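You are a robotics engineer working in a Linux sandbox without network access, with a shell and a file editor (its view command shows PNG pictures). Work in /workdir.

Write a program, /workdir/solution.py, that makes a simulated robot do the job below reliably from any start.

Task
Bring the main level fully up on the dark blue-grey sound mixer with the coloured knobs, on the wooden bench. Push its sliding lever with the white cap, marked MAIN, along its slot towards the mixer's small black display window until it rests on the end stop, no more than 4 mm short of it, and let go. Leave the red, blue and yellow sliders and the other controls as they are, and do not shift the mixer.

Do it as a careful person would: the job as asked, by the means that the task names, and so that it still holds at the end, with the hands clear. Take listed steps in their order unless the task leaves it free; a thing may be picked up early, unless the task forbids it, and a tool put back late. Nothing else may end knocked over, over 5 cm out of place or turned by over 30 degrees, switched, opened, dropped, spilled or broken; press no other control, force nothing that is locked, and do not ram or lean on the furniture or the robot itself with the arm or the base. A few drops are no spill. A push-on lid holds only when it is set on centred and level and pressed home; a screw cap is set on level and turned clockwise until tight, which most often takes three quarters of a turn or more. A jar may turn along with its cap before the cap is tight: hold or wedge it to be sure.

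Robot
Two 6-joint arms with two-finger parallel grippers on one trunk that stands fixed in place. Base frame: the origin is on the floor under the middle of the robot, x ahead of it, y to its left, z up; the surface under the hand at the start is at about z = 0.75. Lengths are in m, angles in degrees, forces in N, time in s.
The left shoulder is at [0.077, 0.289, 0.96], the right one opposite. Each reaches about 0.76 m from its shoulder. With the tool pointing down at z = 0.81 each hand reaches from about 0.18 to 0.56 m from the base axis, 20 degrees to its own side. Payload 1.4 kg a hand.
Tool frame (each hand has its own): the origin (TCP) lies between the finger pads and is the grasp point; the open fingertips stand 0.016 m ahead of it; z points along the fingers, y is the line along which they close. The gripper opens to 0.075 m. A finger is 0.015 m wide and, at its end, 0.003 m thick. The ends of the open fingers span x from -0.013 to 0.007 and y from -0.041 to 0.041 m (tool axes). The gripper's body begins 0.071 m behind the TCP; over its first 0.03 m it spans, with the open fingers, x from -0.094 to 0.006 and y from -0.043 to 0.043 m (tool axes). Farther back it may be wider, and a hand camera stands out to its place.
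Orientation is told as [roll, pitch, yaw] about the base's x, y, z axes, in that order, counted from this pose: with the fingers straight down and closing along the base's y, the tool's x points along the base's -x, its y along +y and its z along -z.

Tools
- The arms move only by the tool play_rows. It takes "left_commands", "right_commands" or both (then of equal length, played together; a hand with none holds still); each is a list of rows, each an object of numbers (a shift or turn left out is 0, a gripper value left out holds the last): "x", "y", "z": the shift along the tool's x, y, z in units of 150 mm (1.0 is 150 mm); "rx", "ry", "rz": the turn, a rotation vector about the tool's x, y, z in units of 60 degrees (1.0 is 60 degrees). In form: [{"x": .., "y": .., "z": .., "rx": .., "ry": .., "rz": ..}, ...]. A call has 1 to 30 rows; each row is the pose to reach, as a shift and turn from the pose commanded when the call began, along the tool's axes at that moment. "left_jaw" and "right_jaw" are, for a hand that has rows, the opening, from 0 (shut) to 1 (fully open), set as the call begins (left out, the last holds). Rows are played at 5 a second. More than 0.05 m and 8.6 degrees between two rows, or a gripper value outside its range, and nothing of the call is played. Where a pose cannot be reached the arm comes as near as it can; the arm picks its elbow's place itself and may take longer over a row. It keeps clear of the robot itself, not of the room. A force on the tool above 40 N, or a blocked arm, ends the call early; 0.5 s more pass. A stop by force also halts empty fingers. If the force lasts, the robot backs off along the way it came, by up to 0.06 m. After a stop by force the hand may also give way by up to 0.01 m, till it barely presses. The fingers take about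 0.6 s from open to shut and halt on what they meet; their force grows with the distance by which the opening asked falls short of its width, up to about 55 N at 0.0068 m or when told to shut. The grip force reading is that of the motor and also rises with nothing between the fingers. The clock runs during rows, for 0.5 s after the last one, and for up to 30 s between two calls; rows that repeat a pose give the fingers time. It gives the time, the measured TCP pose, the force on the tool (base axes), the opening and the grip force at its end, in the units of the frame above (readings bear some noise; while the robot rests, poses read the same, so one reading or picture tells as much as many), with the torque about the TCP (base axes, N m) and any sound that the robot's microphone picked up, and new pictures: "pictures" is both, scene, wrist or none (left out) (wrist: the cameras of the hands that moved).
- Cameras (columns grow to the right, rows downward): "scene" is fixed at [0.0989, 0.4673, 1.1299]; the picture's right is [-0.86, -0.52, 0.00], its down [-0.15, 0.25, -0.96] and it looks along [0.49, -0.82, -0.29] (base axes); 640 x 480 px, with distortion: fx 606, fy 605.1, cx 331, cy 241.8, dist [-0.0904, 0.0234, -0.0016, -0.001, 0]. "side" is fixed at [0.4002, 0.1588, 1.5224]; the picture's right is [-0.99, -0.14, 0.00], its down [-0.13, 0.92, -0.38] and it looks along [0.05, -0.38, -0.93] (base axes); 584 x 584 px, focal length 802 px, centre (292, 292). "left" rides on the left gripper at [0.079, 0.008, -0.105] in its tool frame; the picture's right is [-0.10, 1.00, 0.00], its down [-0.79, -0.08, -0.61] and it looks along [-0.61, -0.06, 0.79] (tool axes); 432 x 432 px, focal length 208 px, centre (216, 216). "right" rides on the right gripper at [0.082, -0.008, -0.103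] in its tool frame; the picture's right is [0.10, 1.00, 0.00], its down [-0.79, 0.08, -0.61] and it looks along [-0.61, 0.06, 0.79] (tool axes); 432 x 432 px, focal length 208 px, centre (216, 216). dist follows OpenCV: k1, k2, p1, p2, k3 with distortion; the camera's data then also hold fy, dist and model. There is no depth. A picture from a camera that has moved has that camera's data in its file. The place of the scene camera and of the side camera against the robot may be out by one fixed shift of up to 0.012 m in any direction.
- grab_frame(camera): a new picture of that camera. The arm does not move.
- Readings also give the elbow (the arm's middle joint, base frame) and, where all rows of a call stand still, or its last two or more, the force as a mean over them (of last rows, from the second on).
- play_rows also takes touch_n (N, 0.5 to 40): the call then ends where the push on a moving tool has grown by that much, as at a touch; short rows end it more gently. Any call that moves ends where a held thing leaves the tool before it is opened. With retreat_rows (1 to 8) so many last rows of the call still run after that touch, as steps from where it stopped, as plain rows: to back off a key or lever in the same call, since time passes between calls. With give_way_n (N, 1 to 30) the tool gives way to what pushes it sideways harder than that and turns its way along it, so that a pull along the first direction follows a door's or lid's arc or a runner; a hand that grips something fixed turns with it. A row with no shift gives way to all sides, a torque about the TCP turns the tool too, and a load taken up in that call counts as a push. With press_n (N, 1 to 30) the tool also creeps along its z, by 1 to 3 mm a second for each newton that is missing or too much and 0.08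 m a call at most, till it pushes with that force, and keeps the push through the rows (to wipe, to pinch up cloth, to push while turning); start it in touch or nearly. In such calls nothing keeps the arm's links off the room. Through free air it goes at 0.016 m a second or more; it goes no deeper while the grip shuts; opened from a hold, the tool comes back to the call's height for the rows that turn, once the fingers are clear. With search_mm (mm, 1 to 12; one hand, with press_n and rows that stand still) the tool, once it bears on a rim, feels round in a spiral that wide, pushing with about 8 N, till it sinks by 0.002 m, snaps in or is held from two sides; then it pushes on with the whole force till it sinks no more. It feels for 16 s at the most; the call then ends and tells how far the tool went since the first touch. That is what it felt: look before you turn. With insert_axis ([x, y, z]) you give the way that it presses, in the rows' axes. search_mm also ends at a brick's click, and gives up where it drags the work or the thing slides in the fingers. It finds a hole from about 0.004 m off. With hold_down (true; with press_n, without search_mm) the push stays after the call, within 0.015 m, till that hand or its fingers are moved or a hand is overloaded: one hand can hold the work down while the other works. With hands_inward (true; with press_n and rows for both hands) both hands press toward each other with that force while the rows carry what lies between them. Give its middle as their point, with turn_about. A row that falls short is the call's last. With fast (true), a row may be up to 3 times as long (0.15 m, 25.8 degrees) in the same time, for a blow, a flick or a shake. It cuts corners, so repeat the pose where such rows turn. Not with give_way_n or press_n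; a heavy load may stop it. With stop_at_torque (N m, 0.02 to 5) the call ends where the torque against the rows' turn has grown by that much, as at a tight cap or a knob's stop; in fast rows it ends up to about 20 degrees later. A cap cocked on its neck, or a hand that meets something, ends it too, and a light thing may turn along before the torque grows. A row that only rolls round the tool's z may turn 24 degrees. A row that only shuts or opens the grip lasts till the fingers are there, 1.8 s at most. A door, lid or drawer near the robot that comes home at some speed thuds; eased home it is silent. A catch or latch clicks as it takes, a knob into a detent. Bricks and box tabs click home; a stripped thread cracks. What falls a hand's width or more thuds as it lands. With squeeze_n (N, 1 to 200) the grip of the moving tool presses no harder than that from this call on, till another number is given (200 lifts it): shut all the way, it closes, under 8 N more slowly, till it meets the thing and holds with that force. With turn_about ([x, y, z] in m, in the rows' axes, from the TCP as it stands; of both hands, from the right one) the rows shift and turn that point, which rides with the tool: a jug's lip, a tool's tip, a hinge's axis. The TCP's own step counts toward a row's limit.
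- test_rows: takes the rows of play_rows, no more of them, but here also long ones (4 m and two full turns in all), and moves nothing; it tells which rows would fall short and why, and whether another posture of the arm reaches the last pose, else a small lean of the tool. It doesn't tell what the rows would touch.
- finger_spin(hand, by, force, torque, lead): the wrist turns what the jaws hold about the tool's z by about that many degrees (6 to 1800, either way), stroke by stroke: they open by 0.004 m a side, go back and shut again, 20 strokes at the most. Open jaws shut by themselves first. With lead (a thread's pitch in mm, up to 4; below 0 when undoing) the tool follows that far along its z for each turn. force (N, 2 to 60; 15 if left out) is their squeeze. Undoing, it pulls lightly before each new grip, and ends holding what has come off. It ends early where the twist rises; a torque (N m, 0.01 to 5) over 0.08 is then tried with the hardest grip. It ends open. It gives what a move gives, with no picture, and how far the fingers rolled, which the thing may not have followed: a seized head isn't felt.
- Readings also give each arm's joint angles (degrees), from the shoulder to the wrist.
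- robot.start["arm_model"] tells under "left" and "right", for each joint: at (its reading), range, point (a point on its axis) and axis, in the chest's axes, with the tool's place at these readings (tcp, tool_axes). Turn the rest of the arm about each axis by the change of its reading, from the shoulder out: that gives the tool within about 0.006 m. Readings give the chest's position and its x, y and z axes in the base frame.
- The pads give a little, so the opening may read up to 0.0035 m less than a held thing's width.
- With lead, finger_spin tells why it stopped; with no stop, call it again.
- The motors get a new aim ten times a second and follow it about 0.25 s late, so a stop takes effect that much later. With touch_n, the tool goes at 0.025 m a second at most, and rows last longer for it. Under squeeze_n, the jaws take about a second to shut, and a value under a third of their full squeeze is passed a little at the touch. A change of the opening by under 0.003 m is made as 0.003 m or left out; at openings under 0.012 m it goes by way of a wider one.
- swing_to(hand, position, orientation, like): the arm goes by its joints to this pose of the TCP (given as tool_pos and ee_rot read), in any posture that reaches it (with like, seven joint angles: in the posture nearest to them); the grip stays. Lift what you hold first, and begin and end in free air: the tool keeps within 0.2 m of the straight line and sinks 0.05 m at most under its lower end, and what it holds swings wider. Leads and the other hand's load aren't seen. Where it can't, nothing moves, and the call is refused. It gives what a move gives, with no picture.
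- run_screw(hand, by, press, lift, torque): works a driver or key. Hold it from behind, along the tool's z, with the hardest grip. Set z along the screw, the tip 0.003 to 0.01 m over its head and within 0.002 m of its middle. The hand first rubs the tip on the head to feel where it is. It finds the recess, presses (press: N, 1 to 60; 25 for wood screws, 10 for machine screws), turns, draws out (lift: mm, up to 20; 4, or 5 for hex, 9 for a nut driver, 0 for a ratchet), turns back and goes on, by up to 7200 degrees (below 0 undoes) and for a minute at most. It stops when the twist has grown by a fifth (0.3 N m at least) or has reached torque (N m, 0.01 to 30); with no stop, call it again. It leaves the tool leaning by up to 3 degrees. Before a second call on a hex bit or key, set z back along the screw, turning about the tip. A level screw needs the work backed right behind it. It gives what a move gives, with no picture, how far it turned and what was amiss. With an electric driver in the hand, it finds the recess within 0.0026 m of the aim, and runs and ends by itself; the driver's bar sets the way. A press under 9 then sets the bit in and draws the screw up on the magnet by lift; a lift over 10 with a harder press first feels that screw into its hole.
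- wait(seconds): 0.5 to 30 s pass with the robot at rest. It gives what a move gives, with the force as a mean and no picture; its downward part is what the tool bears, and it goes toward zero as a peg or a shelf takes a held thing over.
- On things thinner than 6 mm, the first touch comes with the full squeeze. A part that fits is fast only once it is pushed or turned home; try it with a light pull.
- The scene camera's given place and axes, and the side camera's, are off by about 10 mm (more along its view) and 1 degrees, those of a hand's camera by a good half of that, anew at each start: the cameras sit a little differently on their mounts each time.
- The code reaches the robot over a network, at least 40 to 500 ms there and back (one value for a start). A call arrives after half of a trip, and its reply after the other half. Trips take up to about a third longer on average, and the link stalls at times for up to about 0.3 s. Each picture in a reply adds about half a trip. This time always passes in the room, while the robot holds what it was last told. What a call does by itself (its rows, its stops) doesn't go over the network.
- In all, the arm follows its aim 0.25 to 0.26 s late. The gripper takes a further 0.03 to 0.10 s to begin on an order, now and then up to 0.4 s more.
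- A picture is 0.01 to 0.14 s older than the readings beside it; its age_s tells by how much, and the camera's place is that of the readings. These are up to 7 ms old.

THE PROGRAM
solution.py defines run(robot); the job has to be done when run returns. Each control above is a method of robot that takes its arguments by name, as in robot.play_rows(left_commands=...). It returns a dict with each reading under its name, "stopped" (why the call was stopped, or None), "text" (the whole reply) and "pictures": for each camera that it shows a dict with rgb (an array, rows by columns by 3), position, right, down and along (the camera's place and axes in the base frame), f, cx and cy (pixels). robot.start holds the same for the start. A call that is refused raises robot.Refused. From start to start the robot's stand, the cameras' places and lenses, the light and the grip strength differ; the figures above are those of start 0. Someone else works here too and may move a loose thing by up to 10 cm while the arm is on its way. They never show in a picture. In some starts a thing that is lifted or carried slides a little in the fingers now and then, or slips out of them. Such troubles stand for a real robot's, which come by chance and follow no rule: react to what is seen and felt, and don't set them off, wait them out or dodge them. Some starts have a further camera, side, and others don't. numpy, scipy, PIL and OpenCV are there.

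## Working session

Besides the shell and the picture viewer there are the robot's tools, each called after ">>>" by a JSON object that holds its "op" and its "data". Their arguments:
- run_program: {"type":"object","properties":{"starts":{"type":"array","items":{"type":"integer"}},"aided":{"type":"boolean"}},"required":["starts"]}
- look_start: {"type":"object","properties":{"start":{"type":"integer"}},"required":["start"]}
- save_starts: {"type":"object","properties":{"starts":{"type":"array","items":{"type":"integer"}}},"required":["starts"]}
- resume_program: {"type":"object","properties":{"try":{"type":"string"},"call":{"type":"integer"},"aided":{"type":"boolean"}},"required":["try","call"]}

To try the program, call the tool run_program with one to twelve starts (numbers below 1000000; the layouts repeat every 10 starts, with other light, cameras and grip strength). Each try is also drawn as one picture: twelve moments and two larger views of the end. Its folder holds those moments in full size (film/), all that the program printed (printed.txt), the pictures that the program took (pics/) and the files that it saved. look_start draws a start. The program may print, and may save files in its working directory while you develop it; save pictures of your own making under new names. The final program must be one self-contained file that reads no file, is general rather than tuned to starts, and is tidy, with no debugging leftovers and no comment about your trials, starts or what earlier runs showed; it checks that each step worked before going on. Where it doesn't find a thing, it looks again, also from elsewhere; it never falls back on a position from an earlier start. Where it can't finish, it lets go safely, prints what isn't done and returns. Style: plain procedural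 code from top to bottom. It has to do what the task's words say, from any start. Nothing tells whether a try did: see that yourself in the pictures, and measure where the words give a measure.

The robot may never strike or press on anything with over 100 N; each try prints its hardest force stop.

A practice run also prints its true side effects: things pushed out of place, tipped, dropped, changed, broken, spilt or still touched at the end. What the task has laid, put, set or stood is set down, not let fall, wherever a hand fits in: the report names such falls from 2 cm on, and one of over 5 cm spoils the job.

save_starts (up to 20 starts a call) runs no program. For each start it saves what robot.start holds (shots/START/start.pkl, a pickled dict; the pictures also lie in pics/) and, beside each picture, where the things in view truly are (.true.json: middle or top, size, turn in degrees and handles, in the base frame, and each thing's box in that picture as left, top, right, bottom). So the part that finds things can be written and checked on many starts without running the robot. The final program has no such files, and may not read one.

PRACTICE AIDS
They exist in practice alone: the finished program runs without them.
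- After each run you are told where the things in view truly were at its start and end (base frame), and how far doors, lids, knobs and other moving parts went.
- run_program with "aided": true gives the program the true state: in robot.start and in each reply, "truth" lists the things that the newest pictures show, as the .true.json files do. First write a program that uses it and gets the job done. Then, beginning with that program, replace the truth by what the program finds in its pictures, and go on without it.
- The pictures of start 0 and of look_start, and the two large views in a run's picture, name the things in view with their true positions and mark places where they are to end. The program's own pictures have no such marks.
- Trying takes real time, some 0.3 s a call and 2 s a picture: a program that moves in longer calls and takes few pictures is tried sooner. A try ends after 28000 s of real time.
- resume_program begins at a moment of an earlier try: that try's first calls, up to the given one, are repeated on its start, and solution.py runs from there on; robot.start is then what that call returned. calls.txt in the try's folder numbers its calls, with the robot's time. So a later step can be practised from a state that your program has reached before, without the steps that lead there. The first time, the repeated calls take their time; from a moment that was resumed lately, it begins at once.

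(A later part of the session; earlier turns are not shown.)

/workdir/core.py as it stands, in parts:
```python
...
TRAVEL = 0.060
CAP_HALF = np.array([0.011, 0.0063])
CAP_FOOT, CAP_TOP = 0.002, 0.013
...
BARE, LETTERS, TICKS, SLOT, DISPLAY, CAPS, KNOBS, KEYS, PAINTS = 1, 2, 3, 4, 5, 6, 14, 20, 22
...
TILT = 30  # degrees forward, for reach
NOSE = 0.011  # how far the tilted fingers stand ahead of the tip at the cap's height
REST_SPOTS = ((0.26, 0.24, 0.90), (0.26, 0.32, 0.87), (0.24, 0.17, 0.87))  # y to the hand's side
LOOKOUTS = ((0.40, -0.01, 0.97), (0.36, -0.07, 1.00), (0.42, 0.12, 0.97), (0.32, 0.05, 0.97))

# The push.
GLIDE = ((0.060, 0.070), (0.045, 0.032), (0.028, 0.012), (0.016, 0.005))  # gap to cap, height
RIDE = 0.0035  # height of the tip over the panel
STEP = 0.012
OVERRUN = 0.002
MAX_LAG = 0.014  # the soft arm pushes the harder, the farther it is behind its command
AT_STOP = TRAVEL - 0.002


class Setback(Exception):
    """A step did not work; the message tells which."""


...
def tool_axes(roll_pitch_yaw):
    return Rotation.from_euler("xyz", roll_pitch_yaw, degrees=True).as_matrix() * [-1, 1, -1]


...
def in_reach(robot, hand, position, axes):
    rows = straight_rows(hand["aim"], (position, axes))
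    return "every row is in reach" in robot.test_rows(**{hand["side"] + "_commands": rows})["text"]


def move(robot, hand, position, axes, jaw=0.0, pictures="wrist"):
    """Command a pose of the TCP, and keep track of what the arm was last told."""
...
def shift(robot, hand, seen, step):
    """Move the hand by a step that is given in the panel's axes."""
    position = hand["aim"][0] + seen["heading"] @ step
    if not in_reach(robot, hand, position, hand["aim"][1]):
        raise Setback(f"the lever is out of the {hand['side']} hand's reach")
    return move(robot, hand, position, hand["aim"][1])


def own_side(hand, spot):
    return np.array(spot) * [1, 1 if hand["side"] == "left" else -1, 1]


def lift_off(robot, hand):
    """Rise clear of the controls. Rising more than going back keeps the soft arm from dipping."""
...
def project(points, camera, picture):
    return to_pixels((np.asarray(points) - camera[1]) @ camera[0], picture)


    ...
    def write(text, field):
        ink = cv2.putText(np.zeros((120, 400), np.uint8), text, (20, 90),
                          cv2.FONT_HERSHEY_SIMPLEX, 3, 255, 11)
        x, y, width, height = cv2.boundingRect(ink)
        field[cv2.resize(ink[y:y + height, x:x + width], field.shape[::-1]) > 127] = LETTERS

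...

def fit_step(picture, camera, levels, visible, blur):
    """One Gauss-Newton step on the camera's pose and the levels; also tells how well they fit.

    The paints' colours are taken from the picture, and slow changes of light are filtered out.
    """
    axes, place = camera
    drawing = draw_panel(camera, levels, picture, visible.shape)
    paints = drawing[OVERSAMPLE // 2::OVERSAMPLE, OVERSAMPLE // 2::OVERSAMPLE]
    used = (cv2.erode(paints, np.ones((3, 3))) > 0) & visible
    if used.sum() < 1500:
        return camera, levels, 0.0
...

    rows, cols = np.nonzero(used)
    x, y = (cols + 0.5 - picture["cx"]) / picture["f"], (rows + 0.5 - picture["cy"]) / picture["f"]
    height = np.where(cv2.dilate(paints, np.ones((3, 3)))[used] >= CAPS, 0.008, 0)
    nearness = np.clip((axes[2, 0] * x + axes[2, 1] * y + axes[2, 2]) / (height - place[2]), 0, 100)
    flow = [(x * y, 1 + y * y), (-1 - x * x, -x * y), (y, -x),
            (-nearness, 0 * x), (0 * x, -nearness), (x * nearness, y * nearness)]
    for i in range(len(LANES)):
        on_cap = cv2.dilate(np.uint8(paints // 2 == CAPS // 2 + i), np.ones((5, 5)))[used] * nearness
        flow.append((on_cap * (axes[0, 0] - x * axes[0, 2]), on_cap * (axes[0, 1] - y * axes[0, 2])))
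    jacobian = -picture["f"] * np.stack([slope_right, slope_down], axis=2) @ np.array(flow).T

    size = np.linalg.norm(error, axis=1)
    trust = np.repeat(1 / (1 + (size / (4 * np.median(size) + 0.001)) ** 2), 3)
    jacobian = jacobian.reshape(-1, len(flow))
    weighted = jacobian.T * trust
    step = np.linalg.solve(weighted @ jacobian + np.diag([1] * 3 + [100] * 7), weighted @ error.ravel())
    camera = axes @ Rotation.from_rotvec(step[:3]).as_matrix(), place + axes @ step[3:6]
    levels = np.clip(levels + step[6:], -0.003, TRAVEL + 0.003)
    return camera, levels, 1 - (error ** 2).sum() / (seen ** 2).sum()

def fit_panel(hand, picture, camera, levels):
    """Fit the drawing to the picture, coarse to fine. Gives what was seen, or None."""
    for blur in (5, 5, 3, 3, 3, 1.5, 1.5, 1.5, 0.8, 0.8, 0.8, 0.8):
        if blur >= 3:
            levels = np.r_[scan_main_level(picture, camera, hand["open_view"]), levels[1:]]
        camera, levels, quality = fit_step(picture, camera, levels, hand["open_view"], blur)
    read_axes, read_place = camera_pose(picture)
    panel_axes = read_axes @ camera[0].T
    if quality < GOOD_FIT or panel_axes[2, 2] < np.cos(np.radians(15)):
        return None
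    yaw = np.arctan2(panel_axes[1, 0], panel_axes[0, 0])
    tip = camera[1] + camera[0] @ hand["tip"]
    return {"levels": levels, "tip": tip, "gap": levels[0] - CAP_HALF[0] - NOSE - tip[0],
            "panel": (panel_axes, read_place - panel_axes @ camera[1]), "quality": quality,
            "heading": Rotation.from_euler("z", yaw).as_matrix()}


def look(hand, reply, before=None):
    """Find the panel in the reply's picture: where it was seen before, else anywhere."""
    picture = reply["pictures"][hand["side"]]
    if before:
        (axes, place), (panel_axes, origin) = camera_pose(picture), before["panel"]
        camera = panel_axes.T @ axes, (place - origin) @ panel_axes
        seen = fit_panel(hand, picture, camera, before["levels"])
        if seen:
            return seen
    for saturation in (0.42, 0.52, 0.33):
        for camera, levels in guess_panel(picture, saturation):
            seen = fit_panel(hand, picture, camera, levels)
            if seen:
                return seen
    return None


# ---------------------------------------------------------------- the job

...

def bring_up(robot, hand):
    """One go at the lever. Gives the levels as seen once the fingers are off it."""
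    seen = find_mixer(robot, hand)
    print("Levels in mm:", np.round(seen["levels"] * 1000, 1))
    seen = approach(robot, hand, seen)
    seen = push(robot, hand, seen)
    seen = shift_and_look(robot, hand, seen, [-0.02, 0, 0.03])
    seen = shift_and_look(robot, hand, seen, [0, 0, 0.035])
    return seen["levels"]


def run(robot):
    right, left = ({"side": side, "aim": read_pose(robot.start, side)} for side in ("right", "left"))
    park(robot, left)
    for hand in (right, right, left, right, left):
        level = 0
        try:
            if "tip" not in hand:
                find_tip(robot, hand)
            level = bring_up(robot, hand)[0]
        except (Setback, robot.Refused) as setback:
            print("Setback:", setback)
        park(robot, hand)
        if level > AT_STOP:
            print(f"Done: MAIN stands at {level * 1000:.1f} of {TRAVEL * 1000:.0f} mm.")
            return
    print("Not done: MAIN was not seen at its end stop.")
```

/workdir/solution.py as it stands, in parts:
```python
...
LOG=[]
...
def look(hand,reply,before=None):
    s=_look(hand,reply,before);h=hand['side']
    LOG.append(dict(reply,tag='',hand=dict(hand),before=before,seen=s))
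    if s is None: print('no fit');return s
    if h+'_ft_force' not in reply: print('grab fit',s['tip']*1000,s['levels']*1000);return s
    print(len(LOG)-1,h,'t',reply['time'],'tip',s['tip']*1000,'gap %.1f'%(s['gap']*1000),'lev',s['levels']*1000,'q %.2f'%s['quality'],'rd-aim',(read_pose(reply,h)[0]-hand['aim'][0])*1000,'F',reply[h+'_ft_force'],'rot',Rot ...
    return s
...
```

View /workdir/view/a.png

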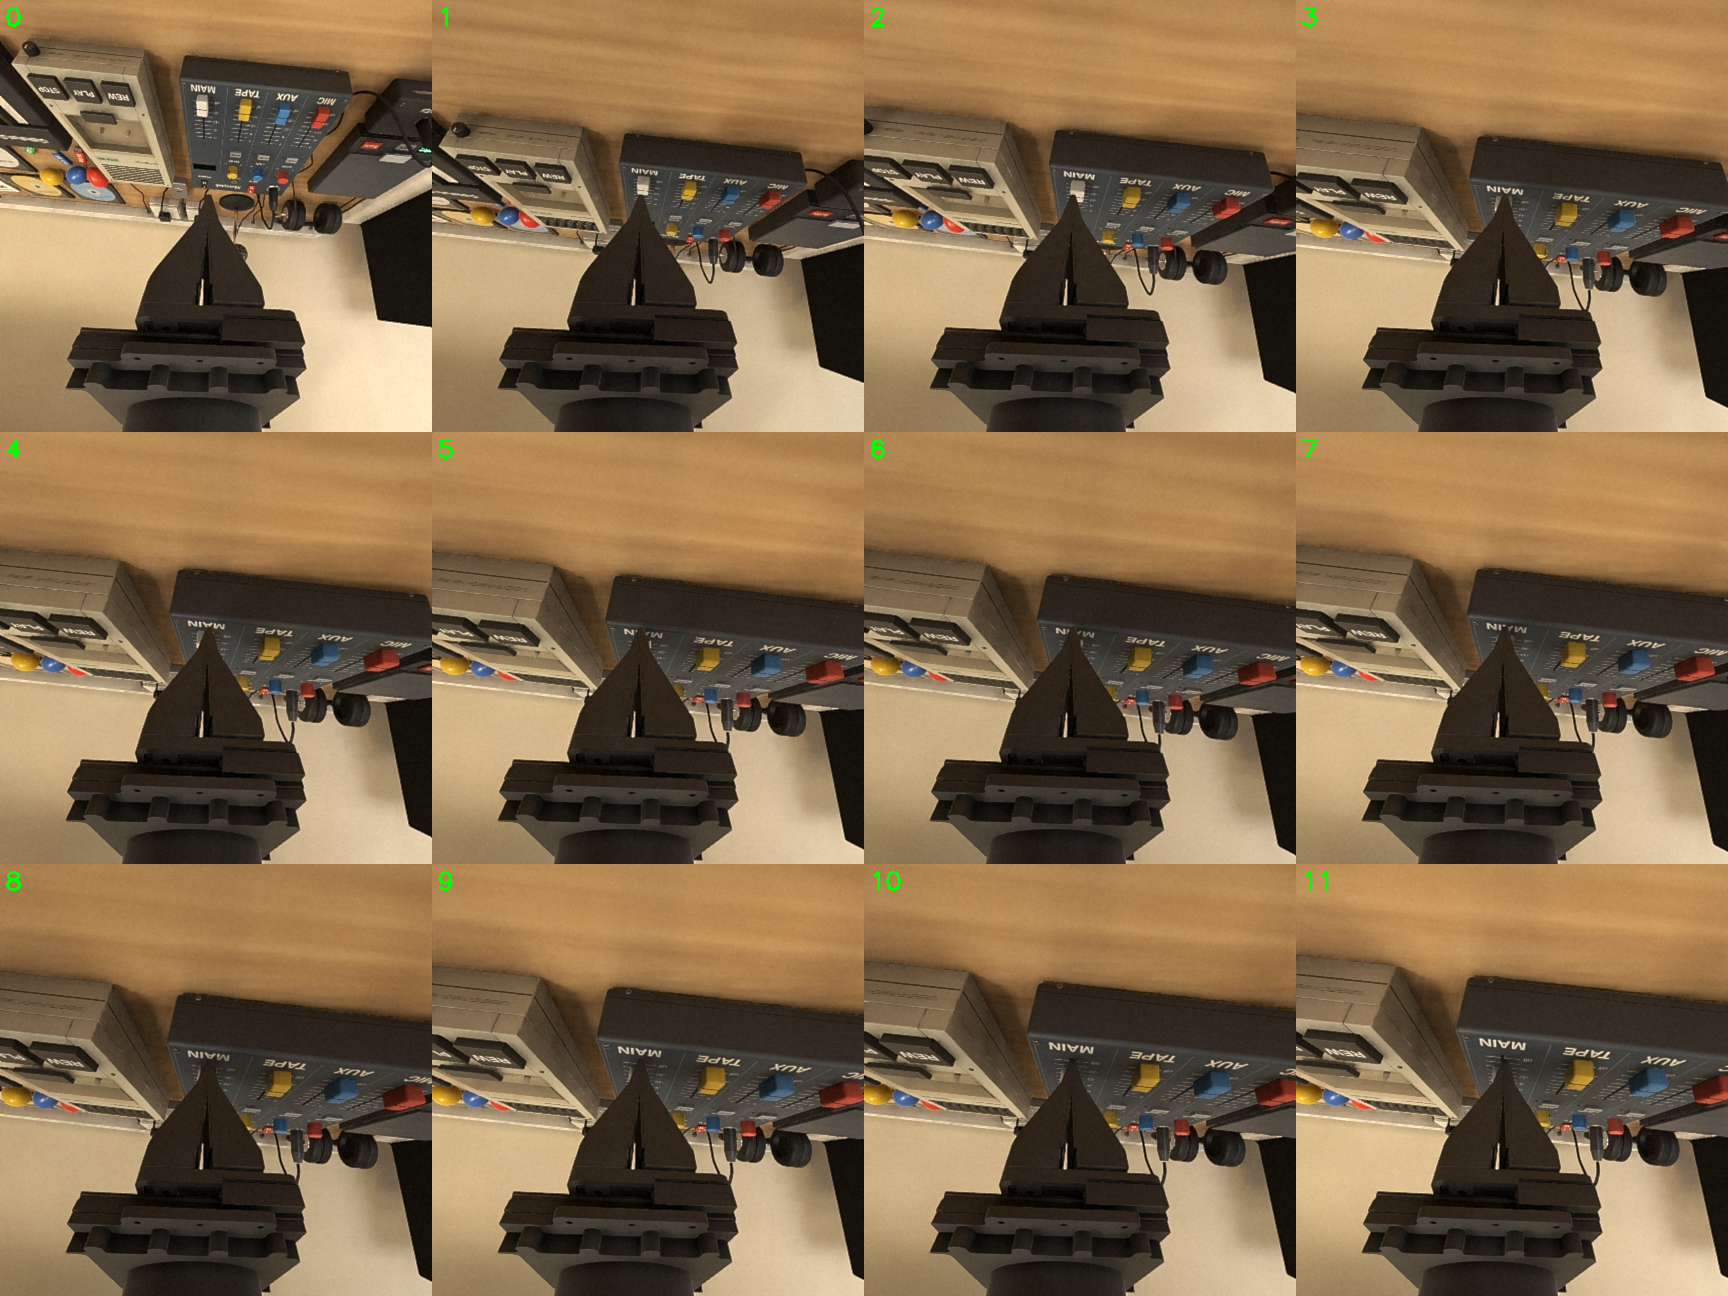

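```bash
cd /workdir && cp core.py core_v1.py && python - <<'E'
s=open('core.py').read()
a=s.index('def fit_step(')
b=s.index('# ---------------------------------------------------------------- the job')
part=s[a:b]
part=part.replace('''def fit_step(picture, camera, levels, visible, blur):
    """One Gauss-Newton step on the camera's pose and the levels; also tells how well they fit.
''','''def fit_step(picture, camera, levels, visible, blur, fit_levels):
    """One Gauss-Newton step on the camera's pose and the levels; also tells how well they fit.
''')
part=part.replace('''        on_cap = cv2.dilate(np.uint8(paints // 2 == CAPS // 2 + i), np.ones((5, 5)))[used] * nearness
        flow.append((on_cap * (axes[0, 0] - x * axes[0, 2]), on_cap * (axes[0, 1] - y * axes[0, 2])))
''','''        on_cap = cv2.dilate(np.uint8(paints // 2 == CAPS // 2 + i), np.ones((5, 5)))[used]
        rate = fit_levels * on_cap * nearness
        flow.append((rate * (axes[0, 0] - x * axes[0, 2]), rate * (axes[0, 1] - y * axes[0, 2])))
''')
part=part.replace('''def fit_panel(hand, picture, camera, levels):''','''def fit_panel(hand, picture, camera, levels, fit_levels):''')
part=part.replace('''        if blur >= 3:
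''','''        if fit_levels and blur >= 3:
''')
part=part.replace('hand["open_view"], blur)','hand["open_view"], blur, fit_levels)')
part=part.replace('''camera, before["levels"])''','''camera, before["levels"], False)''')
part=part.replace('''seen = fit_panel(hand, picture, camera, levels)''','''seen = fit_panel(hand, picture, camera, before["levels"] if before else levels, not before)''')
open('core.py','w').write(s[:a]+part+s[b:])
E
cat > off1.py <<'E'
import pickle,sys,numpy as np,time
from core import *
np.set_printoptions(precision=1,suppress=True,linewidth=200)
L=pickle.load(open(sys.argv[1]+'/log.pkl','rb'))
prev=None
for i,r in enumerate(L):
    h=r['hand']
    t=time.time()
    s=look(h,r,None if r['before'] is None else prev)
    if s is None: print(i,'none');continue
    prev=s
    o=r['seen']
    print(i,h['side'],'tip',s['tip']*1000,'old',o['tip']*1000,'lev',s['levels']*1000,'q %.2f %.2f'%(s['quality'],o['quality']),'rot',Rotation.from_matrix(s['panel'][0]).as_rotvec(degrees=True),'org',s['panel'][1]*1000,'%.1fs'%(time.time()-t))
E
python off1.py runs/005_start2
```

```text
0 right tip [-62.9  23.6 159.5] old [-62.9  23.6 159.5] lev [-0.  -0.5 -0.6 -0.8] q 0.90 0.90 rot [2.9 0.9 2.5] org [464.   -9.5 794.4] 1.4s
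1 right tip [-81.9   3.2  62.2] old [-81.8   3.2  62.5] lev [-0.  -0.5 -0.6 -0.8] q 0.89 0.85 rot [2.9 0.9 2.3] org [465.1 -15.  795.6] 1.2s
2 right tip [-54.2  -1.1  39.4] old [-54.3  -1.1  39.7] lev [-0.  -0.5 -0.6 -0.8] q 0.87 0.82 rot [2.9 0.6 2.4] org [466.9 -18.1 795.9] 1.2s
3 right tip [-34.4   1.5  12.8] old [-34.5   1.5  12.9] lev [-0.  -0.5 -0.6 -0.8] q 0.84 0.83 rot [2.8 0.4 2.3] org [467.5 -20.8 796.3] 1.3s
4 right tip [-32.4   3.1   9. ] old [-32.4   3.1   9.1] lev [-0.  -0.5 -0.6 -0.8] q 0.83 0.81 rot [2.8 0.3 2.5] org [467.4 -20.8 796.3] 1.4s
5 right tip [-29.   -1.7   1. ] old [-29.   -1.8   1. ] lev [-0.  -0.5 -0.6 -0.8] q 0.81 0.81 rot [2.9 0.2 2.4] org [468.5 -22.  796.2] 1.6s
6 right tip [-28.2  -1.5   1.3] old [-28.2  -1.5   1.3] lev [-0.  -0.5 -0.6 -0.8] q 0.81 0.81 rot [2.9 0.2 2.3] org [468.4 -21.9 796.4] 1.3s
7 right tip [-22.3  -0.9   1.9] old [-22.2  -0.9   2. ] lev [-0.  -0.5 -0.6 -0.8] q 0.81 0.81 rot [2.9 0.1 2.3] org [468.4 -22.4 796.4] 1.3s
8 right tip [-15.9   0.6   1.5] old [-15.9   0.6   1.6] lev [-0.  -0.5 -0.6 -0.8] q 0.80 0.80 rot [2.9 0.1 2.3] org [468.4 -22.7 796.5] 1.4s
9 right tip [-10.8   1.2   1.5] old [-10.8   1.2   1.5] lev [-0.  -0.5 -0.6 -0.8] q 0.81 0.80 rot [2.8 0.1 2.3] org [468.7 -23.1 796.6] 1.6s
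10 right tip [-6.4  1.5  1.6] old [-6.4  1.5  1.7] lev [-0.  -0.5 -0.6 -0.8] q 0.81 0.79 rot [2.8 0.  2.3] org [468.6 -23.6 797.1] 1.5s
11 right tip [-1.6  1.9  1.5] old [-1.6  1.9  1.5] lev [-0.  -0.5 -0.6 -0.8] q 0.80 0.79 rot [2.8 0.1 2.4] org [468.8 -23.9 796.7] 1.6s
12 right tip [2.2 2.5 1.4] old [2.2 2.5 1.4] lev [-0.  -0.5 -0.6 -0.8] q 0.80 0.79 rot [2.8 0.  2.4] org [468.6 -24.  796.9] 1.4s
13 right tip [5.9 3.7 1.5] old [5.9 3.7 1.5] lev [-0.  -0.5 -0.6 -0.8] q 0.80 0.78 rot [2.8 0.1 2.4] org [468.9 -24.3 796.8] 1.4s
14 right tip [-16.4  -0.5  25.4] old [-16.4  -0.5  25.4] lev [-0.  -0.5 -0.6 -0.8] q 0.80 0.81 rot [2.8 0.2 2.6] org [466.9 -19.2 797.3] 1.4s
15 right tip [-30.5  -4.7  54. ] old [-30.4  -4.7  54.1] lev [-0.  -0.5 -0.6 -0.8] q 0.69 0.77 rot [2.9 0.3 2.5] org [466.  -16.8 797.6] 1.4s
16 right tip [-2.6  6.6 33.2] old [-2.6  6.7 33.2] lev [-0.  -0.5 -0.6 -0.8] q 0.72 0.76 rot [2.8 0.2 2.3] org [468.6 -22.  796.7] 1.9s
17 right tip [ 9.   3.5 10. ] old [ 9.   3.5 10. ] lev [-0.  -0.5 -0.6 -0.8] q 0.77 0.81 rot [2.8 0.1 2.5] org [468.7 -23.9 796.6] 1.9s
18 right tip [9.6 3.3 9.7] old [9.6 3.3 9.7] lev [-0.  -0.5 -0.6 -0.8] q 0.77 0.81 rot [2.8 0.1 2.4] org [468.9 -24.  796.8] 1.5s
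19 right tip [11.2  3.3  9.6] old [11.3  3.3  9.6] lev [-0.  -0.5 -0.6 -0.8] q 0.78 0.81 rot [2.8 0.1 2.5] org [468.9 -23.9 796.1] 1.8s
20 right tip [15.3  3.4  9.4] old [15.4  3.4  9.5] lev [-0.  -0.5 -0.6 -0.8] q 0.78 0.81 rot [2.7 0.1 2.6] org [468.3 -23.8 796.2] 1.8s
21 right tip [19.6  3.4  9.3] old [19.7  3.4  9.3] lev [-0.  -0.5 -0.6 -0.8] q 0.78 0.81 rot [2.7 0.2 2.6] org [468.3 -24.  795.8] 1.8s
22 right tip [22.7  3.4  9.2] old [22.8  3.4  9.3] lev [-0.  -0.5 -0.6 -0.8] q 0.78 0.81 rot [2.7 0.2 2.7] org [468.2 -23.9 796.2] 1.9s
23 right tip [26.2  3.5  9.1] old [26.2  3.5  9.2] lev [-0.  -0.5 -0.6 -0.8] q 0.77 0.81 rot [2.7 0.2 2.7] org [467.8 -23.7 795.9] 1.9s
24 right tip [-60.   24.8 161.4] old [-60.   24.8 161.4] lev [46.5 -0.6 -0.5 -0.6] q 0.90 0.90 rot [2.8 0.9 2.5] org [463.9  -9.7 794.4] 1.7s
25 right tip [-36.2   5.3  74.7] old [-36.2   5.2  74.8] lev [46.5 -0.6 -0.5 -0.6] q 0.87 0.87 rot [2.8 0.5 2.3] org [467.  -17.6 795.9] 1.6s
26 right tip [-20.6   1.   30.9] old [-20.6   1.   31. ] lev [46.5 -0.6 -0.5 -0.6] q 0.84 0.80 rot [2.8 0.3 2.4] org [467.9 -20.9 796.2] 1.7s
27 right tip [-44.8  -8.3  -0.3] old [-43.7  -8.3  -0.5] lev [46.5 -0.6 -0.5 -0.6] q 0.78 0.77 rot [ 2.7 -0.7  2.2] org [465.1 -18.8 797.6] 1.5s
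28 right tip [-38.4   1.6  11.9] old [-36.6   1.4  12. ] lev [46.5 -0.6 -0.5 -0.6] q 0.82 0.73 rot [2.8 0.1 2.6] org [466.1 -18.3 796.2] 1.5s
29 right tip [-30.6   5.4   9.4] old [-29.1   5.3   9.4] lev [46.5 -0.6 -0.5 -0.6] q 0.83 0.73 rot [2.8 0.3 2.4] org [467.8 -21.5 796. ] 1.5s
30 right tip [-22.   -0.4   4.5] old [-21.9  -0.4   4.5] lev [46.5 -0.6 -0.5 -0.6] q 0.82 0.81 rot [2.9 0.2 2.4] org [468.1 -22.1 796.7] 1.5s
31 right tip [-13.5   2.    3.2] old [-13.4   2.    3.2] lev [46.5 -0.6 -0.5 -0.6] q 0.81 0.80 rot [2.8 0.1 2.3] org [468.1 -22.9 796.7] 1.6s
32 right tip [-4.4  1.6  4.1] old [-4.4  1.6  4.1] lev [46.5 -0.6 -0.5 -0.6] q 0.80 0.79 rot [2.8 0.1 2.4] org [468.5 -23.2 796.8] 1.6s
33 left tip [-62.4  20.5 155. ] old [-62.4  20.5 155. ] lev [46.7 -0.6 -0.7 -0.3] q 0.90 0.90 rot [-2.  -1.7 -1.5] org [474.5 -41.4 804.5] 1.6s
34 left tip [-38.1  -3.   74.4] old [-38.3  -3.   74.6] lev [46.7 -0.6 -0.7 -0.3] q 0.86 0.82 rot [-2.  -1.9 -1.2] org [473.7 -36.9 802.1] 1.6s
35 left tip [-15.8  -0.2  35.4] old [-15.9  -0.1  35.5] lev [46.7 -0.6 -0.7 -0.3] q 0.82 0.82 rot [-2.  -2.  -1.2] org [472.6 -35.5 801.5] 1.6s
36 left tip [-3.8  2.1  7.7] old [-3.9  2.1  7.7] lev [46.7 -0.6 -0.7 -0.3] q 0.81 0.80 rot [-2.  -2.1 -1.2] org [471.6 -34.4 801. ] 1.6s
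37 left tip [-17.2   1.5   1.7] old [-17.2   1.5   1.8] lev [46.7 -0.6 -0.7 -0.3] q 0.81 0.80 rot [-2.  -2.1 -1.5] org [468.8 -37.5 802.3] 1.1s
38 left tip [-16.5  -2.5   6.7] old [-16.5  -2.5   6.7] lev [46.7 -0.6 -0.7 -0.3] q 0.81 0.80 rot [-2.  -2.1 -1.3] org [471.1 -35.3 801.6] 1.2s
39 left tip [-15.5  -2.9   5.6] old [-15.5  -2.9   5.6] lev [46.7 -0.6 -0.7 -0.3] q 0.81 0.80 rot [-2.  -2.1 -1.2] org [471.2 -34.7 801.3] 1.2s
40 left tip [-11.6  -1.8   5.6] old [-11.6  -1.8   5.6] lev [46.7 -0.6 -0.7 -0.3] q 0.81 0.80 rot [-2.  -2.1 -1.2] org [471.1 -34.6 801.4] 1.2s
41 left tip [-8.  -2.6  5. ] old [-8.1 -2.6  5. ] lev [46.7 -0.6 -0.7 -0.3] q 0.81 0.80 rot [-2.  -2.1 -1.1] org [471.2 -34.5 801.3] 1.2s
42 left tip [-4.  -2.5  5.2] old [-4.  -2.5  5.3] lev [46.7 -0.6 -0.7 -0.3] q 0.81 0.81 rot [-1.9 -2.  -1.1] org [471.4 -34.4 801.1] 1.1s
43 left tip [-0.7 -2.5  5.2] old [-0.7 -2.4  5.2] lev [46.7 -0.6 -0.7 -0.3] q 0.80 0.79 rot [-1.9 -2.  -1.2] org [471.4 -34.3 800.8] 1.3s
44 left tip [ 4.  -2.4  5.7] old [ 3.9 -2.4  5.7] lev [46.7 -0.6 -0.7 -0.3] q 0.80 0.79 rot [-1.9 -2.  -1.2] org [471.3 -33.9 800.6] 1.6s
45 left tip [ 7.8 -1.9  6. ] old [ 7.8 -1.9  6.1] lev [46.7 -0.6 -0.7 -0.3] q 0.80 0.78 rot [-1.8 -2.  -1.2] org [471.5 -33.8 800.6] 1.7s
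46 left tip [11.9 -2.5  5.4] old [11.9 -2.5  5.4] lev [46.7 -0.6 -0.7 -0.3] q 0.80 0.79 rot [-1.8 -2.  -1.2] org [471.8 -33.6 800.4] 1.8s
47 left tip [-14.8   0.2  25.3] old [-14.9   0.1  25.4] lev [46.7 -0.6 -0.7 -0.3] q 0.82 0.81 rot [-2.  -2.1 -1.4] org [470.6 -37.2 802.3] 1.6s
48 left tip [-29.4   3.5  54.9] old [-29.4   3.6  55. ] lev [46.7 -0.6 -0.7 -0.3] q 0.83 0.81 rot [-2.1 -2.  -1.5] org [471.6 -38.3 803. ] 1.6s
49 left tip [-0.7 -3.  33.9] old [-0.7 -3.  34. ] lev [46.7 -0.6 -0.7 -0.3] q 0.82 0.79 rot [-1.9 -2.  -1.2] org [472.9 -35.  800.8] 1.7s
50 left tip [11.1 -4.2 11.3] old [11.  -4.2 11.4] lev [46.7 -0.6 -0.7 -0.3] q 0.80 0.80 rot [-1.8 -2.  -1.1] org [471.9 -33.8 800.5] 1.8s
51 left tip [10.5 -2.8  6.6] old [10.5 -2.9  6.7] lev [46.7 -0.6 -0.7 -0.3] q 0.80 0.79 rot [-1.9 -2.  -1.2] org [471.4 -33.9 800.3] 1.7s
52 left tip [11.7 -3.6  3.7] old [11.7 -3.7  3.7] lev [46.7 -0.6 -0.7 -0.3] q 0.80 0.79 rot [-1.8 -2.  -1.2] org [471.4 -33.6 799.7] 1.7s
53 left tip [11.8 -3.6  1.7] old [11.8 -3.7  1.7] lev [46.7 -0.6 -0.7 -0.3] q 0.80 0.79 rot [-1.8 -2.  -1.1] org [471.5 -33.7 800.1] 1.7s
54 left tip [11.9 -3.7  1.7] old [11.9 -3.7  1.7] lev [46.7 -0.6 -0.7 -0.3] q 0.80 0.79 rot [-1.9 -2.  -1.2] org [471.6 -33.6 800.2] 1.5s
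55 left tip [12.  -3.7  1.7] old [12.  -3.7  1.7] lev [46.7 -0.6 -0.7 -0.3] q 0.79 0.79 rot [-1.9 -2.  -1.2] org [471.6 -33.7 799.9] 1.3s
56 left tip [12.7 -4.1  1.7] old [12.8 -4.1  1.7] lev [46.7 -0.6 -0.7 -0.3] q 0.79 0.80 rot [-1.8 -2.  -1.1] org [471.8 -33.6 799.6] 1.2s
57 right tip [-62.5  24.9 159.8] old [-62.5  24.9 159.8] lev [46.2 -0.7 -0.9 -1. ] q 0.90 0.90 rot [2.7 0.9 2.3] org [464.3  -9.6 794.7] 1.3s
58 right tip [-33.4   4.2  76.1] old [-33.4   4.3  76.2] lev [46.2 -0.7 -0.9 -1. ] q 0.87 0.87 rot [2.8 0.5 2.4] org [467.3 -17.6 796.2] 1.3s
59 right tip [-20.7   1.6  31. ] old [-20.7   1.6  31.1] lev [46.2 -0.7 -0.9 -1. ] q 0.84 0.82 rot [2.8 0.3 2.4] org [467.8 -20.7 796.4] 1.3s
60 right tip [-45.6  -6.3  -0.4] old [-44.7  -6.3  -0.6] lev [46.2 -0.7 -0.9 -1. ] q 0.76 0.73 rot [ 3.  -2.4  2.5] org [466.4 -18.6 797.6] 1.4s
61 right tip [-36.4   1.3   9.4] old [-35.8   1.3   9.5] lev [46.2 -0.7 -0.9 -1. ] q 0.77 0.73 rot [ 2.6 -0.9  2.2] org [465.6 -18.7 797.3] 1.5s
62 right tip [-26.5   4.1   8.3] old [-25.3   4.1   8.2] lev [46.2 -0.7 -0.9 -1. ] q 0.82 0.72 rot [2.8 0.2 2.4] org [467.7 -21.4 796.3] 1.5s
63 right tip [-16.8  -2.1   3.3] old [-15.2  -1.9   2.5] lev [46.2 -0.7 -0.9 -1. ] q 0.81 0.73 rot [2.9 0.2 2.4] org [468.  -22.5 796.7] 1.4s
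64 left tip [-60.6  21.  156. ] old [-60.6  21.  156. ] lev [46.9 -0.9 -0.6 -0.5] q 0.89 0.89 rot [-2.  -1.7 -1.4] org [474.3 -41.6 804.4] 1.7s
65 left tip [-37.2  -1.9  75.3] old [-37.2  -2.   75.4] lev [46.9 -0.9 -0.6 -0.5] q 0.87 0.87 rot [-2.  -1.8 -1.4] org [472.7 -38.1 802.5] 1.3s
66 left tip [-21.3  -1.8  32.2] old [-21.3  -1.8  32.3] lev [46.9 -0.9 -0.6 -0.5] q 0.83 0.83 rot [-2.  -2.  -1.2] org [472.4 -35.5 801.7] 1.2s
67 left tip [-6.5  2.4  8. ] old [-6.6  2.4  8. ] lev [46.9 -0.9 -0.6 -0.5] q 0.81 0.81 rot [-2.  -2.1 -1.2] org [471.5 -34.4 801.2] 1.3s
68 left tip [-18.3   2.2   1.7] old [-18.3   2.2   1.8] lev [46.9 -0.9 -0.6 -0.5] q 0.81 0.81 rot [-2.  -2.1 -1.5] org [468.9 -37.4 802.4] 1.2s
69 left tip [-16.1  -2.4   7.6] old [-16.1  -2.4   7.7] lev [46.9 -0.9 -0.6 -0.5] q 0.81 0.80 rot [-2.  -2.  -1.3] org [471.1 -35.4 801.5] 1.3s
70 left tip [-14.   -2.7   6.2] old [-14.   -2.6   6.2] lev [46.9 -0.9 -0.6 -0.5] q 0.81 0.80 rot [-1.9 -2.1 -1.2] org [471.7 -34.5 801.3] 1.3s
71 left tip [-12.8  -1.4   6.1] old [-12.9  -1.3   6.1] lev [46.9 -0.9 -0.6 -0.5] q 0.80 0.79 rot [-2.  -2.  -1.2] org [471.1 -34.6 801.3] 1.5s
72 left tip [-7.3 -1.6  5.2] old [-7.3 -1.6  5.3] lev [46.9 -0.9 -0.6 -0.5] q 0.80 0.79 rot [-2.  -2.1 -1.2] org [471.4 -34.3 801.3] 1.6s
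73 left tip [-4.  -2.6  5.2] old [-3.9 -2.6  5.2] lev [46.9 -0.9 -0.6 -0.5] q 0.81 0.80 rot [-1.9 -2.  -1.1] org [471.7 -34.3 801. ] 1.4s
74 left tip [ 0.7 -2.1  5.4] old [ 0.7 -2.1  5.5] lev [46.9 -0.9 -0.6 -0.5] q 0.80 0.79 rot [-1.9 -2.  -1.2] org [471.4 -34.5 801. ] 1.5s
75 left tip [ 4.2 -2.3  5.1] old [ 4.3 -2.3  5.1] lev [46.9 -0.9 -0.6 -0.5] q 0.80 0.80 rot [-1.9 -2.1 -1.2] org [471.4 -33.9 800.8] 1.4s
76 left tip [ 8.7 -2.7  6. ] old [ 8.7 -2.7  6. ] lev [46.9 -0.9 -0.6 -0.5] q 0.79 0.79 rot [-1.8 -2.1 -1.2] org [471.8 -33.9 800.8] 1.4s
77 left tip [12.4 -3.4  5.4] old [12.5 -3.4  5.4] lev [46.9 -0.9 -0.6 -0.5] q 0.80 0.80 rot [-1.9 -2.  -1.2] org [471.6 -33.8 800.4] 1.5s
78 left tip [16.1 -3.3  6.2] old [16.1 -3.3  6.2] lev [46.9 -0.9 -0.6 -0.5] q 0.80 0.80 rot [-1.8 -2.  -1.2] org [471.7 -33.6 800.2] 1.6s
79 left tip [-12.2  -0.9  24.7] old [-12.2  -0.8  24.8] lev [46.9 -0.9 -0.6 -0.5] q 0.82 0.81 rot [-2.  -2.1 -1.4] org [470.9 -36.6 802. ] 1.5s
80 left tip [-25.4   2.8  53.3] old [-25.3   2.8  53.4] lev [46.9 -0.9 -0.6 -0.5] q 0.82 0.80 rot [-2.1 -2.  -1.5] org [471.6 -38.1 803.1] 1.6s
81 left tip [-2.3 -2.9 33.2] old [-2.4 -2.9 33.3] lev [46.9 -0.9 -0.6 -0.5] q 0.81 0.79 rot [-1.9 -2.  -1.2] org [472.7 -34.8 800.9] 1.3s
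82 left tip [10.  -4.4 13.3] old [10.  -4.4 13.3] lev [46.9 -0.9 -0.6 -0.5] q 0.80 0.80 rot [-1.8 -2.  -1.2] org [472.  -34.  800.3] 1.6s
83 left tip [11.  -3.1  8.5] old [11.  -3.1  8.5] lev [46.9 -0.9 -0.6 -0.5] q 0.80 0.79 rot [-1.9 -2.1 -1.2] org [471.7 -33.7 800.4] 1.8s
84 left tip [11.8 -3.1  6.9] old [11.8 -3.2  6.9] lev [46.9 -0.9 -0.6 -0.5] q 0.80 0.79 rot [-1.9 -2.  -1.2] org [471.7 -34.  800.5] 1.7s
85 left tip [12.5 -3.3  3. ] old [12.5 -3.3  2.9] lev [46.9 -0.9 -0.6 -0.5] q 0.80 0.79 rot [-1.9 -2.  -1.2] org [471.9 -33.4 800. ] 1.8s
86 left tip [13.  -2.9  1.6] old [13.  -2.9  1.6] lev [46.9 -0.9 -0.6 -0.5] q 0.80 0.79 rot [-1.9 -2.  -1.2] org [471.6 -33.6 800.2] 1.9s
87 left tip [13.1 -3.   1.7] old [13.1 -3.   1.7] lev [46.9 -0.9 -0.6 -0.5] q 0.80 0.79 rot [-1.8 -2.  -1.1] org [471.5 -33.8 800. ] 1.8s
88 left tip [13.4 -3.   1.6] old [13.4 -3.   1.6] lev [46.9 -0.9 -0.6 -0.5] q 0.79 0.79 rot [-1.8 -2.  -1.1] org [471.4 -33.8 799.7] 1.7s
```

```bash
cd /workdir && python - <<'E'
s=open('core.py').read()
a=s.index('# The push.')
b=s.index('class Setback')
s=s[:a]+'''# The push.
GLIDE = ((0.075, 0.060), (0.052, 0.032), (0.032, 0.017), (0.014, 0.009))  # gap to cap, height
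RIDE = 0.005  # height of the tip over the panel
STEP, CREEP = 0.012, 0.004
MAX_LAG = 0.012  # the soft arm pushes the harder, the farther it is behind its command
AT_STOP = TRAVEL - 0.002


'''+s[b:]
s=s.replace('''NOSE = 0.011  # how far the tilted fingers stand ahead of the tip at the cap's height''','''TIP_BEHIND_CAP = CAP_HALF[0] + 0.0104  # from the tip to the middle of the cap that it pushes''')
s=s.replace('''    tip = camera[1] + camera[0] @ hand["tip"]
    return {"levels": levels, "tip": tip, "gap": levels[0] - CAP_HALF[0] - NOSE - tip[0],
            "panel": (panel_axes, read_place - panel_axes @ camera[1]), "quality": quality,
''','''    return {"levels": levels, "tip": camera[1] + camera[0] @ hand["tip"], "camera": camera,
            "panel": (panel_axes, read_place - panel_axes @ camera[1]), "quality": quality,
''')
a=s.index('# ---------------------------------------------------------------- the job')
s=s[:a]+'''# ---------------------------------------------------------------- the job

def survey(robot, hand):
    """Find the mixer and read its levels from high up, where the fingers don't hide the slot."""
    axes = tool_axes([0, -TILT, 0])
    slot_ends = [(-CAP_HALF[0], 0, 0), (TRAVEL + CAP_HALF[0], 0, CAP_TOP)]
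    for spot in LOOKOUTS:
        if not in_reach(robot, hand, own_side(hand, spot), axes):
            continue
        reply = move(robot, hand, own_side(hand, spot), axes)
        seen = look(hand, reply)
        if seen:
            pixels = project(slot_ends, seen["camera"], reply["pictures"][hand["side"]])
            if cv2.remap(np.float32(hand["open_view"]), np.float32([pixels]), None, 0).all():
                print("Levels in mm:", np.round(seen["levels"] * 1000, 1))
                return seen
    raise Setback(f"the {hand['side']} hand's camera got no clear view of the mixer")


def shift_and_look(robot, hand, before, step):
    seen = look(hand, shift(robot, hand, before, step), before)
    seen = seen or look(hand, robot.grab_frame(camera=hand["side"]), before)
    if not seen:
        raise Setback("the mixer went out of sight")
    return seen


def approach(robot, hand, seen):
    """Glide down behind the MAIN cap. Going only forwards keeps the joints' friction steady."""
    for gap, height in GLIDE:
        goal = np.array([seen["levels"][0] - TIP_BEHIND_CAP - gap, 0, height])
        seen = shift_and_look(robot, hand, seen, goal - seen["tip"])
    return seen


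def push(robot, hand, seen):
    """Advance along the slot in short steps until the end stop holds the fingers back."""
    lag = 0.0
    while lag < MAX_LAG:
        tip = seen["tip"]
        to_go = TRAVEL - TIP_BEHIND_CAP - tip[0]
        if to_go < -0.008 or abs(tip[1]) > 0.010 or tip[2] > CAP_TOP + 0.003:
            raise Setback("the fingers are not behind the cap")
        ahead = np.clip(to_go, CREEP, STEP)
        steer = np.clip([-tip[1], RIDE - tip[2]], -0.4 * ahead, 0.4 * ahead)
        seen = shift_and_look(robot, hand, seen, np.r_[ahead, steer])
        gained = seen["tip"][0] - tip[0]
        lag += ahead - gained
        if to_go - gained < CREEP and gained < ahead / 4:
            return seen
    raise Setback("the fingers were held back short of the end stop")


def bring_up(robot, hand):
    """One go at the lever. Gives the levels as seen with the fingers clear of the mixer."""
    seen = survey(robot, hand)
    if seen["levels"][0] < AT_STOP:
        seen = push(robot, hand, approach(robot, hand, seen))
        lift_off(robot, hand)
        seen = survey(robot, hand)
    return seen["levels"]


'''+s[s.index('def run(robot):'):]
open('core.py','w').write(s)
d=open('devhook.txt').read()
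d=d.replace("""'gap %.1f'%(s['gap']*1000),""","""'org',s['panel'][1]*1000,""")
open('devhook.txt','w').write(d)
open('exp1.txt','w').write('''
def bring_up(robot, hand):
    print('tip',hand['tip']*1000)
    seen = survey(robot, hand)
    seen = approach(robot, hand, seen)
    seen = push(robot, hand, seen)
    print('overshoot')
    for i in range(8):
        try: seen = shift_and_look(robot, hand, seen, [0.004, 0, 0])
        except Setback as e: print(e);break
        if abs(LOG[-1][hand['side']+'_ft_force'][0])>25: break
    lift_off(robot,hand)
    survey(robot,hand)
    return [1]
''')
E
cat core.py devhook.txt exp1.txt > solution.py; python -c "import solution"
```

```text
(no output)
```

>>> {"op": "run_program", "data": {"starts": [2]}}

```text
start 2: the program ran to its end; ended at 77 s after 51 calls; force stops 0; side effects: none; picture: runs/006_start2/film.png
truly, at the start (base frame, m): main fader middle [0.467, -0.022, 0.802], slid to 0.0 (shut 0.0, open 0.06); mic fader middle [0.467, 0.122, 0.802], slid to 0.0 (shut 0.0, open 0.06); aux fader middle [0.467, 0.076, 0.802], slid to 0.0 (shut 0.0, open 0.06); tape fader middle [0.467, 0.03, 0.802], slid to 0.0 (shut 0.0, open 0.06); headphone plug middle [0.47, 0.255, 0.793], turned -90.0 degrees; headphone amplifier middle [0.47, 0.262, 0.768], turned -90.0 degrees; mic mute key middle [0.557, 0.122, 0.797], slid to -0.0 (shut 0.0, open 0.002); burn key middle [0.525, 0.232, 0.78], slid to -0.0 (shut 0.0, open 0.002); aux mute key middle [0.557, 0.076, 0.797], slid to -0.0 (shut 0.0, open 0.002); headphone cord middle [0.562, 0.191, 0.777]; tape mute key middle [0.557, 0.03, 0.797], slid to -0.0 (shut 0.0, open 0.002); tape play key middle [0.463, -0.165, 0.802], slid to -0.0 (shut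 0.0, open 0.004); lid release key middle [0.522, 0.282, 0.781], slid to -0.0 (shut 0.0, open 0.002); tape stop key middle [0.463, -0.207, 0.802], slid to -0.0 (shut 0.0, open 0.004); tape rewind key middle [0.463, -0.123, 0.802], slid to -0.0 (shut 0.0, open 0.004); mixer middle [0.572, 0.05, 0.772], turned -90.0 degrees
truly, at the end (base frame, m): main fader middle [0.527, -0.022, 0.802], slid to 0.06 (shut 0.0, open 0.06); tape volume knob middle [0.435, -0.217, 0.779], turned to 135.0 degrees (shut 0.0, open 270.0); tape stop key middle [0.463, -0.207, 0.802], slid to -0.0 (shut 0.0, open 0.004); headphone plug middle [0.47, 0.255, 0.793], turned -90.0 degrees; tape play key middle [0.463, -0.165, 0.802], slid to -0.0 (shut 0.0, open 0.004); headphone amplifier middle [0.47, 0.262, 0.768], turned -90.0 degrees; tape rewind key middle [0.463, -0.123, 0.802], slid to -0.0 (shut 0.0, open 0.004); mic fader middle [0.467, 0.122, 0.802], slid to 0.0 (shut 0.0, open 0.06); low c piano key middle [0.488, -0.316, 0.78], turned to -0.0 degrees (shut 0.0, open 4.0); low d piano key middle [0.482, -0.339, 0.78], turned to -0.0 degrees (shut 0.0, open 4.0); low e piano key middle [0.488, -0.363, 0.78], turned to -0.0 degrees (shut 0.0, open 4.0); aux fader middle [0.467, 0.076, 0.802], slid to 0.0 (shut 0.0, open 0.06); low f piano key middle [0.488, -0.381, 0.78], turned to -0.0 degrees (shut 0.0, open 4.0); lid release key middle [0.522, 0.282, 0.781], slid to -0.0 (shut 0.0, open 0.002); low g piano key middle [0.482, -0.405, 0.78], turned to -0.0 degrees (shut 0.0, open 4.0); low d sharp piano key middle [0.516, -0.35, 0.786], turned to -0.0 degrees (shut 0.0, open 4.0)
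truly, parts that move: main fader slides from 0 (shut) to 60 (open) mm: 0 at the start, 0 to 60 on the way, 60 at the end; mic fader slides from 0 (shut) to 60 (open) mm: 0 at the start, 0 to 0 on the way, 0 at the end; aux fader slides from 0 (shut) to 60 (open) mm: 0 at the start, 0 to 0 on the way, 0 at the end; tape fader slides from 0 (shut) to 60 (open) mm: 0 at the start, 0 to 0 on the way, 0 at the end; mic mute key slides from 0 (shut) to 2 (open) mm: -0 at the start, -0 to -0 on the way, -0 at the end; burn key slides from 0 (shut) to 2 (open) mm: -0 at the start, -0 to -0 on the way, -0 at the end; aux mute key slides from 0 (shut) to 2 (open) mm: -0 at the start, -0 to -0 on the way, -0 at the end; tape mute key slides from 0 (shut) to 2 (open) mm: -0 at the start, -0 to -0 on the way, -0 at the end
 rot [2.8 0.1 2.3]
7 right t 30.5 tip [-2.2  0.4  4.6] org [468.7 -23.7 797. ] lev [-0.1 -0.5 -0.8 -0.8] q 0.80 rd-aim [-3.5  0.1  1.7] F [-3.5, -3.2, 0.2] rot [2.9 0.1 2.4]
8 right t 33.5 tip [9.9 1.  4.9] org [469.  -24.5 797. ] lev [-0.1 -0.5 -0.8 -0.8] q 0.80 rd-aim [-3.1  0.2  1.6] F [-5.4, -2.3, 0.8] rot [2.8 0.  2.4]
9 right t 36.5 tip [21.6 -0.4  4.5] org [469.  -25.2 797.2] lev [-0.1 -0.5 -0.8 -0.8] q 0.79 rd-aim [-3.5 -0.8  1.4] F [-4.5, -2.2, 0.0] rot [2.8 0.  2.4]
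10 right t 39.4 tip [32.9  1.6  6.3] org [469.8 -26.3 797. ] lev [-0.1 -0.5 -0.8 -0.8] q 0.77 rd-aim [-3.5 -0.1  2.6] F [-5.1, -3.7, 0.1] rot [ 2.9 -0.   2.4]
11 right t 42.5 tip [36.6  0.7  3.2] org [469.9 -26.6 797.2] lev [-0.1 -0.5 -0.8 -0.8] q 0.76 rd-aim [-5.4  0.2  0.8] F [-5.0, -3.3, 0.8] rot [ 2.9 -0.1  2.4]
12 right t 45.2 tip [36.6 -0.2  3. ] org [470.  -26.8 797. ] lev [-0.1 -0.5 -0.8 -0.8] q 0.76 rd-aim [-9.1 -0.4 -1.1] F [-7.7, -4.5, 0.4] rot [ 2.9 -0.1  2.4]
overshoot
13 right t 47.9 tip [36.5 -0.1  2.6] org [470.2 -26.9 797.1] lev [-0.1 -0.5 -0.8 -0.8] q 0.77 rd-aim [-12.8  -0.5  -1.4] F [-8.2, -4.0, -0.2] rot [ 3.  -0.1  2.3]
14 right t 51.0 tip [36.3 -0.1  2.6] org [470.5 -26.8 797.1] lev [-0.1 -0.5 -0.8 -0.8] q 0.77 rd-aim [-16.4  -0.7  -1.3] F [-8.5, -3.6, 1.1] rot [ 3.  -0.1  2.3]
15 right t 53.6 tip [36.2 -0.2  2.8] org [470.6 -26.9 796.8] lev [-0.1 -0.5 -0.8 -0.8] q 0.77 rd-aim [-20.1  -1.1  -1.3] F [-9.3, -3.4, 1.1] rot [ 3.  -0.1  2.2]
16 right t 56.6 tip [36.  -0.3  3. ] org [471.3 -27.1 796.7] lev [-0.1 -0.5 -0.8 -0.8] q 0.76 rd-aim [-23.8  -1.1  -1.3] F [-9.4, -3.3, 1.4] rot [ 3.1 -0.1  2.2]
17 right t 59.5 tip [35.9 -0.4  3.2] org [471.6 -27.  796.6] lev [-0.1 -0.5 -0.8 -0.8] q 0.76 rd-aim [-27.5  -1.5  -1.2] F [-11.1, -3.7, 2.0] rot [ 3.1 -0.2  2.2]
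18 right t 61.9 tip [35.8 -0.4  3.3] org [471.6 -27.1 796.3] lev [-0.1 -0.5 -0.8 -0.8] q 0.76 rd-aim [-31.   -1.9  -1.3] F [-11.9, -4.8, 2.4] rot [ 3.2 -0.2  2.1]
19 right t 64.4 tip [35.6 -0.5  3.5] org [471.9 -27.1 796.1] lev [-0.1 -0.5 -0.8 -0.8] q 0.76 rd-aim [-34.7  -2.2  -1.3] F [-11.8, -4.7, 3.5] rot [ 3.2 -0.2  2.1]
20 right t 66.9 tip [35.5 -0.6  3.7] org [472.  -27.2 796. ] lev [-0.1 -0.5 -0.8 -0.8] q 0.76 rd-aim [-38.3  -2.5  -1.1] F [-12.4, -4.9, 4.6] rot [ 3.3 -0.2  2. ]
21 right t 72.0 tip [-60.   26.  151.7] org [464.9 -10.6 795. ] lev [59.8 -0.7 -0.6 -0.9] q 0.90 rd-aim [ 2.5  0.8 -5.4] F [2.5, 1.7, 0.2] rot [2.9 0.9 2.3]
Levels in mm: [59.8 -0.7 -0.6 -0.9]
Done: MAIN stands at 1000.0 of 60 mm.
```

```bash
cd /workdir && cat core.py devhook.txt > solution.py; head -12 runs/006_start2/printed.txt | cut -c1-220
```

```text
tip [ -4.7 -14.2 140.4]
0 right t 9.6 tip [-63.1  23.4 159.6] org [464.   -9.4 794.5] lev [-0.1 -0.5 -0.8 -0.8] q 0.90 rd-aim [-1.2 -1.7  1.7] F [-3.6, -5.7, -2.0] rot [2.9 0.9 2.6]
Levels in mm: [-0.1 -0.5 -0.8 -0.8]
1 right t 13.5 tip [-94.   -0.   53.5] org [464.1 -13.  794.9] lev [-0.1 -0.5 -0.8 -0.8] q 0.89 rd-aim [-0.6  0.4 -5.1] F [3.6, 2.9, -0.2] rot [2.9 0.9 2.6]
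2 right t 16.2 tip [-76.3   0.7  37.7] org [466.1 -16.8 795. ] lev [-0.1 -0.5 -0.8 -0.8] q 0.87 rd-aim [-1.8 -1.4  0.4] F [-3.3, -2.9, -0.5] rot [2.9 0.8 2.4]
3 right t 19.0 tip [-54.4   1.1  18.1] org [467.1 -19.1 795.7] lev [-0.1 -0.5 -0.8 -0.8] q 0.86 rd-aim [-2.1 -2.   1.5] F [-3.3, -1.8, 0.6] rot [2.8 0.5 2.4]
4 right t 21.7 tip [-35.    2.7  10.1] org [467.6 -20.7 796.2] lev [-0.1 -0.5 -0.8 -0.8] q 0.83 rd-aim [-1.4 -0.6  3. ] F [-3.7, -1.4, 0.6] rot [2.8 0.4 2.4]
5 right t 24.6 tip [-23.6  -0.1   4.4] org [468.  -21.9 796.3] lev [-0.1 -0.5 -0.8 -0.8] q 0.81 rd-aim [-1.8 -1.4  2.1] F [-3.0, -2.5, 1.1] rot [2.9 0.2 2.4]
6 right t 27.7 tip [-13.6   3.2   4.3] org [468.4 -22.7 796.7] lev [-0.1 -0.5 -0.8 -0.8] q 0.82 rd-aim [-3.1  0.6  1.8] F [-5.2, -3.1, 0.2] rot [2.8 0.1 2.3]
7 right t 30.5 tip [-2.2  0.4  4.6] org [468.7 -23.7 797. ] lev [-0.1 -0.5 -0.8 -0.8] q 0.80 rd-aim [-3.5  0.1  1.7] F [-3.5, -3.2, 0.2] rot [2.9 0.1 2.4]
8 right t 33.5 tip [9.9 1.  4.9] org [469.  -24.5 797. ] lev [-0.1 -0.5 -0.8 -0.8] q 0.80 rd-aim [-3.1  0.2  1.6] F [-5.4, -2.3, 0.8] rot [2.8 0.  2.4]
9 right t 36.5 tip [21.6 -0.4  4.5] org [469.  -25.2 797.2] lev [-0.1 -0.5 -0.8 -0.8] q 0.79 rd-aim [-3.5 -0.8  1.4] F [-4.5, -2.2, 0.0] rot [2.8 0.  2.4]
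```

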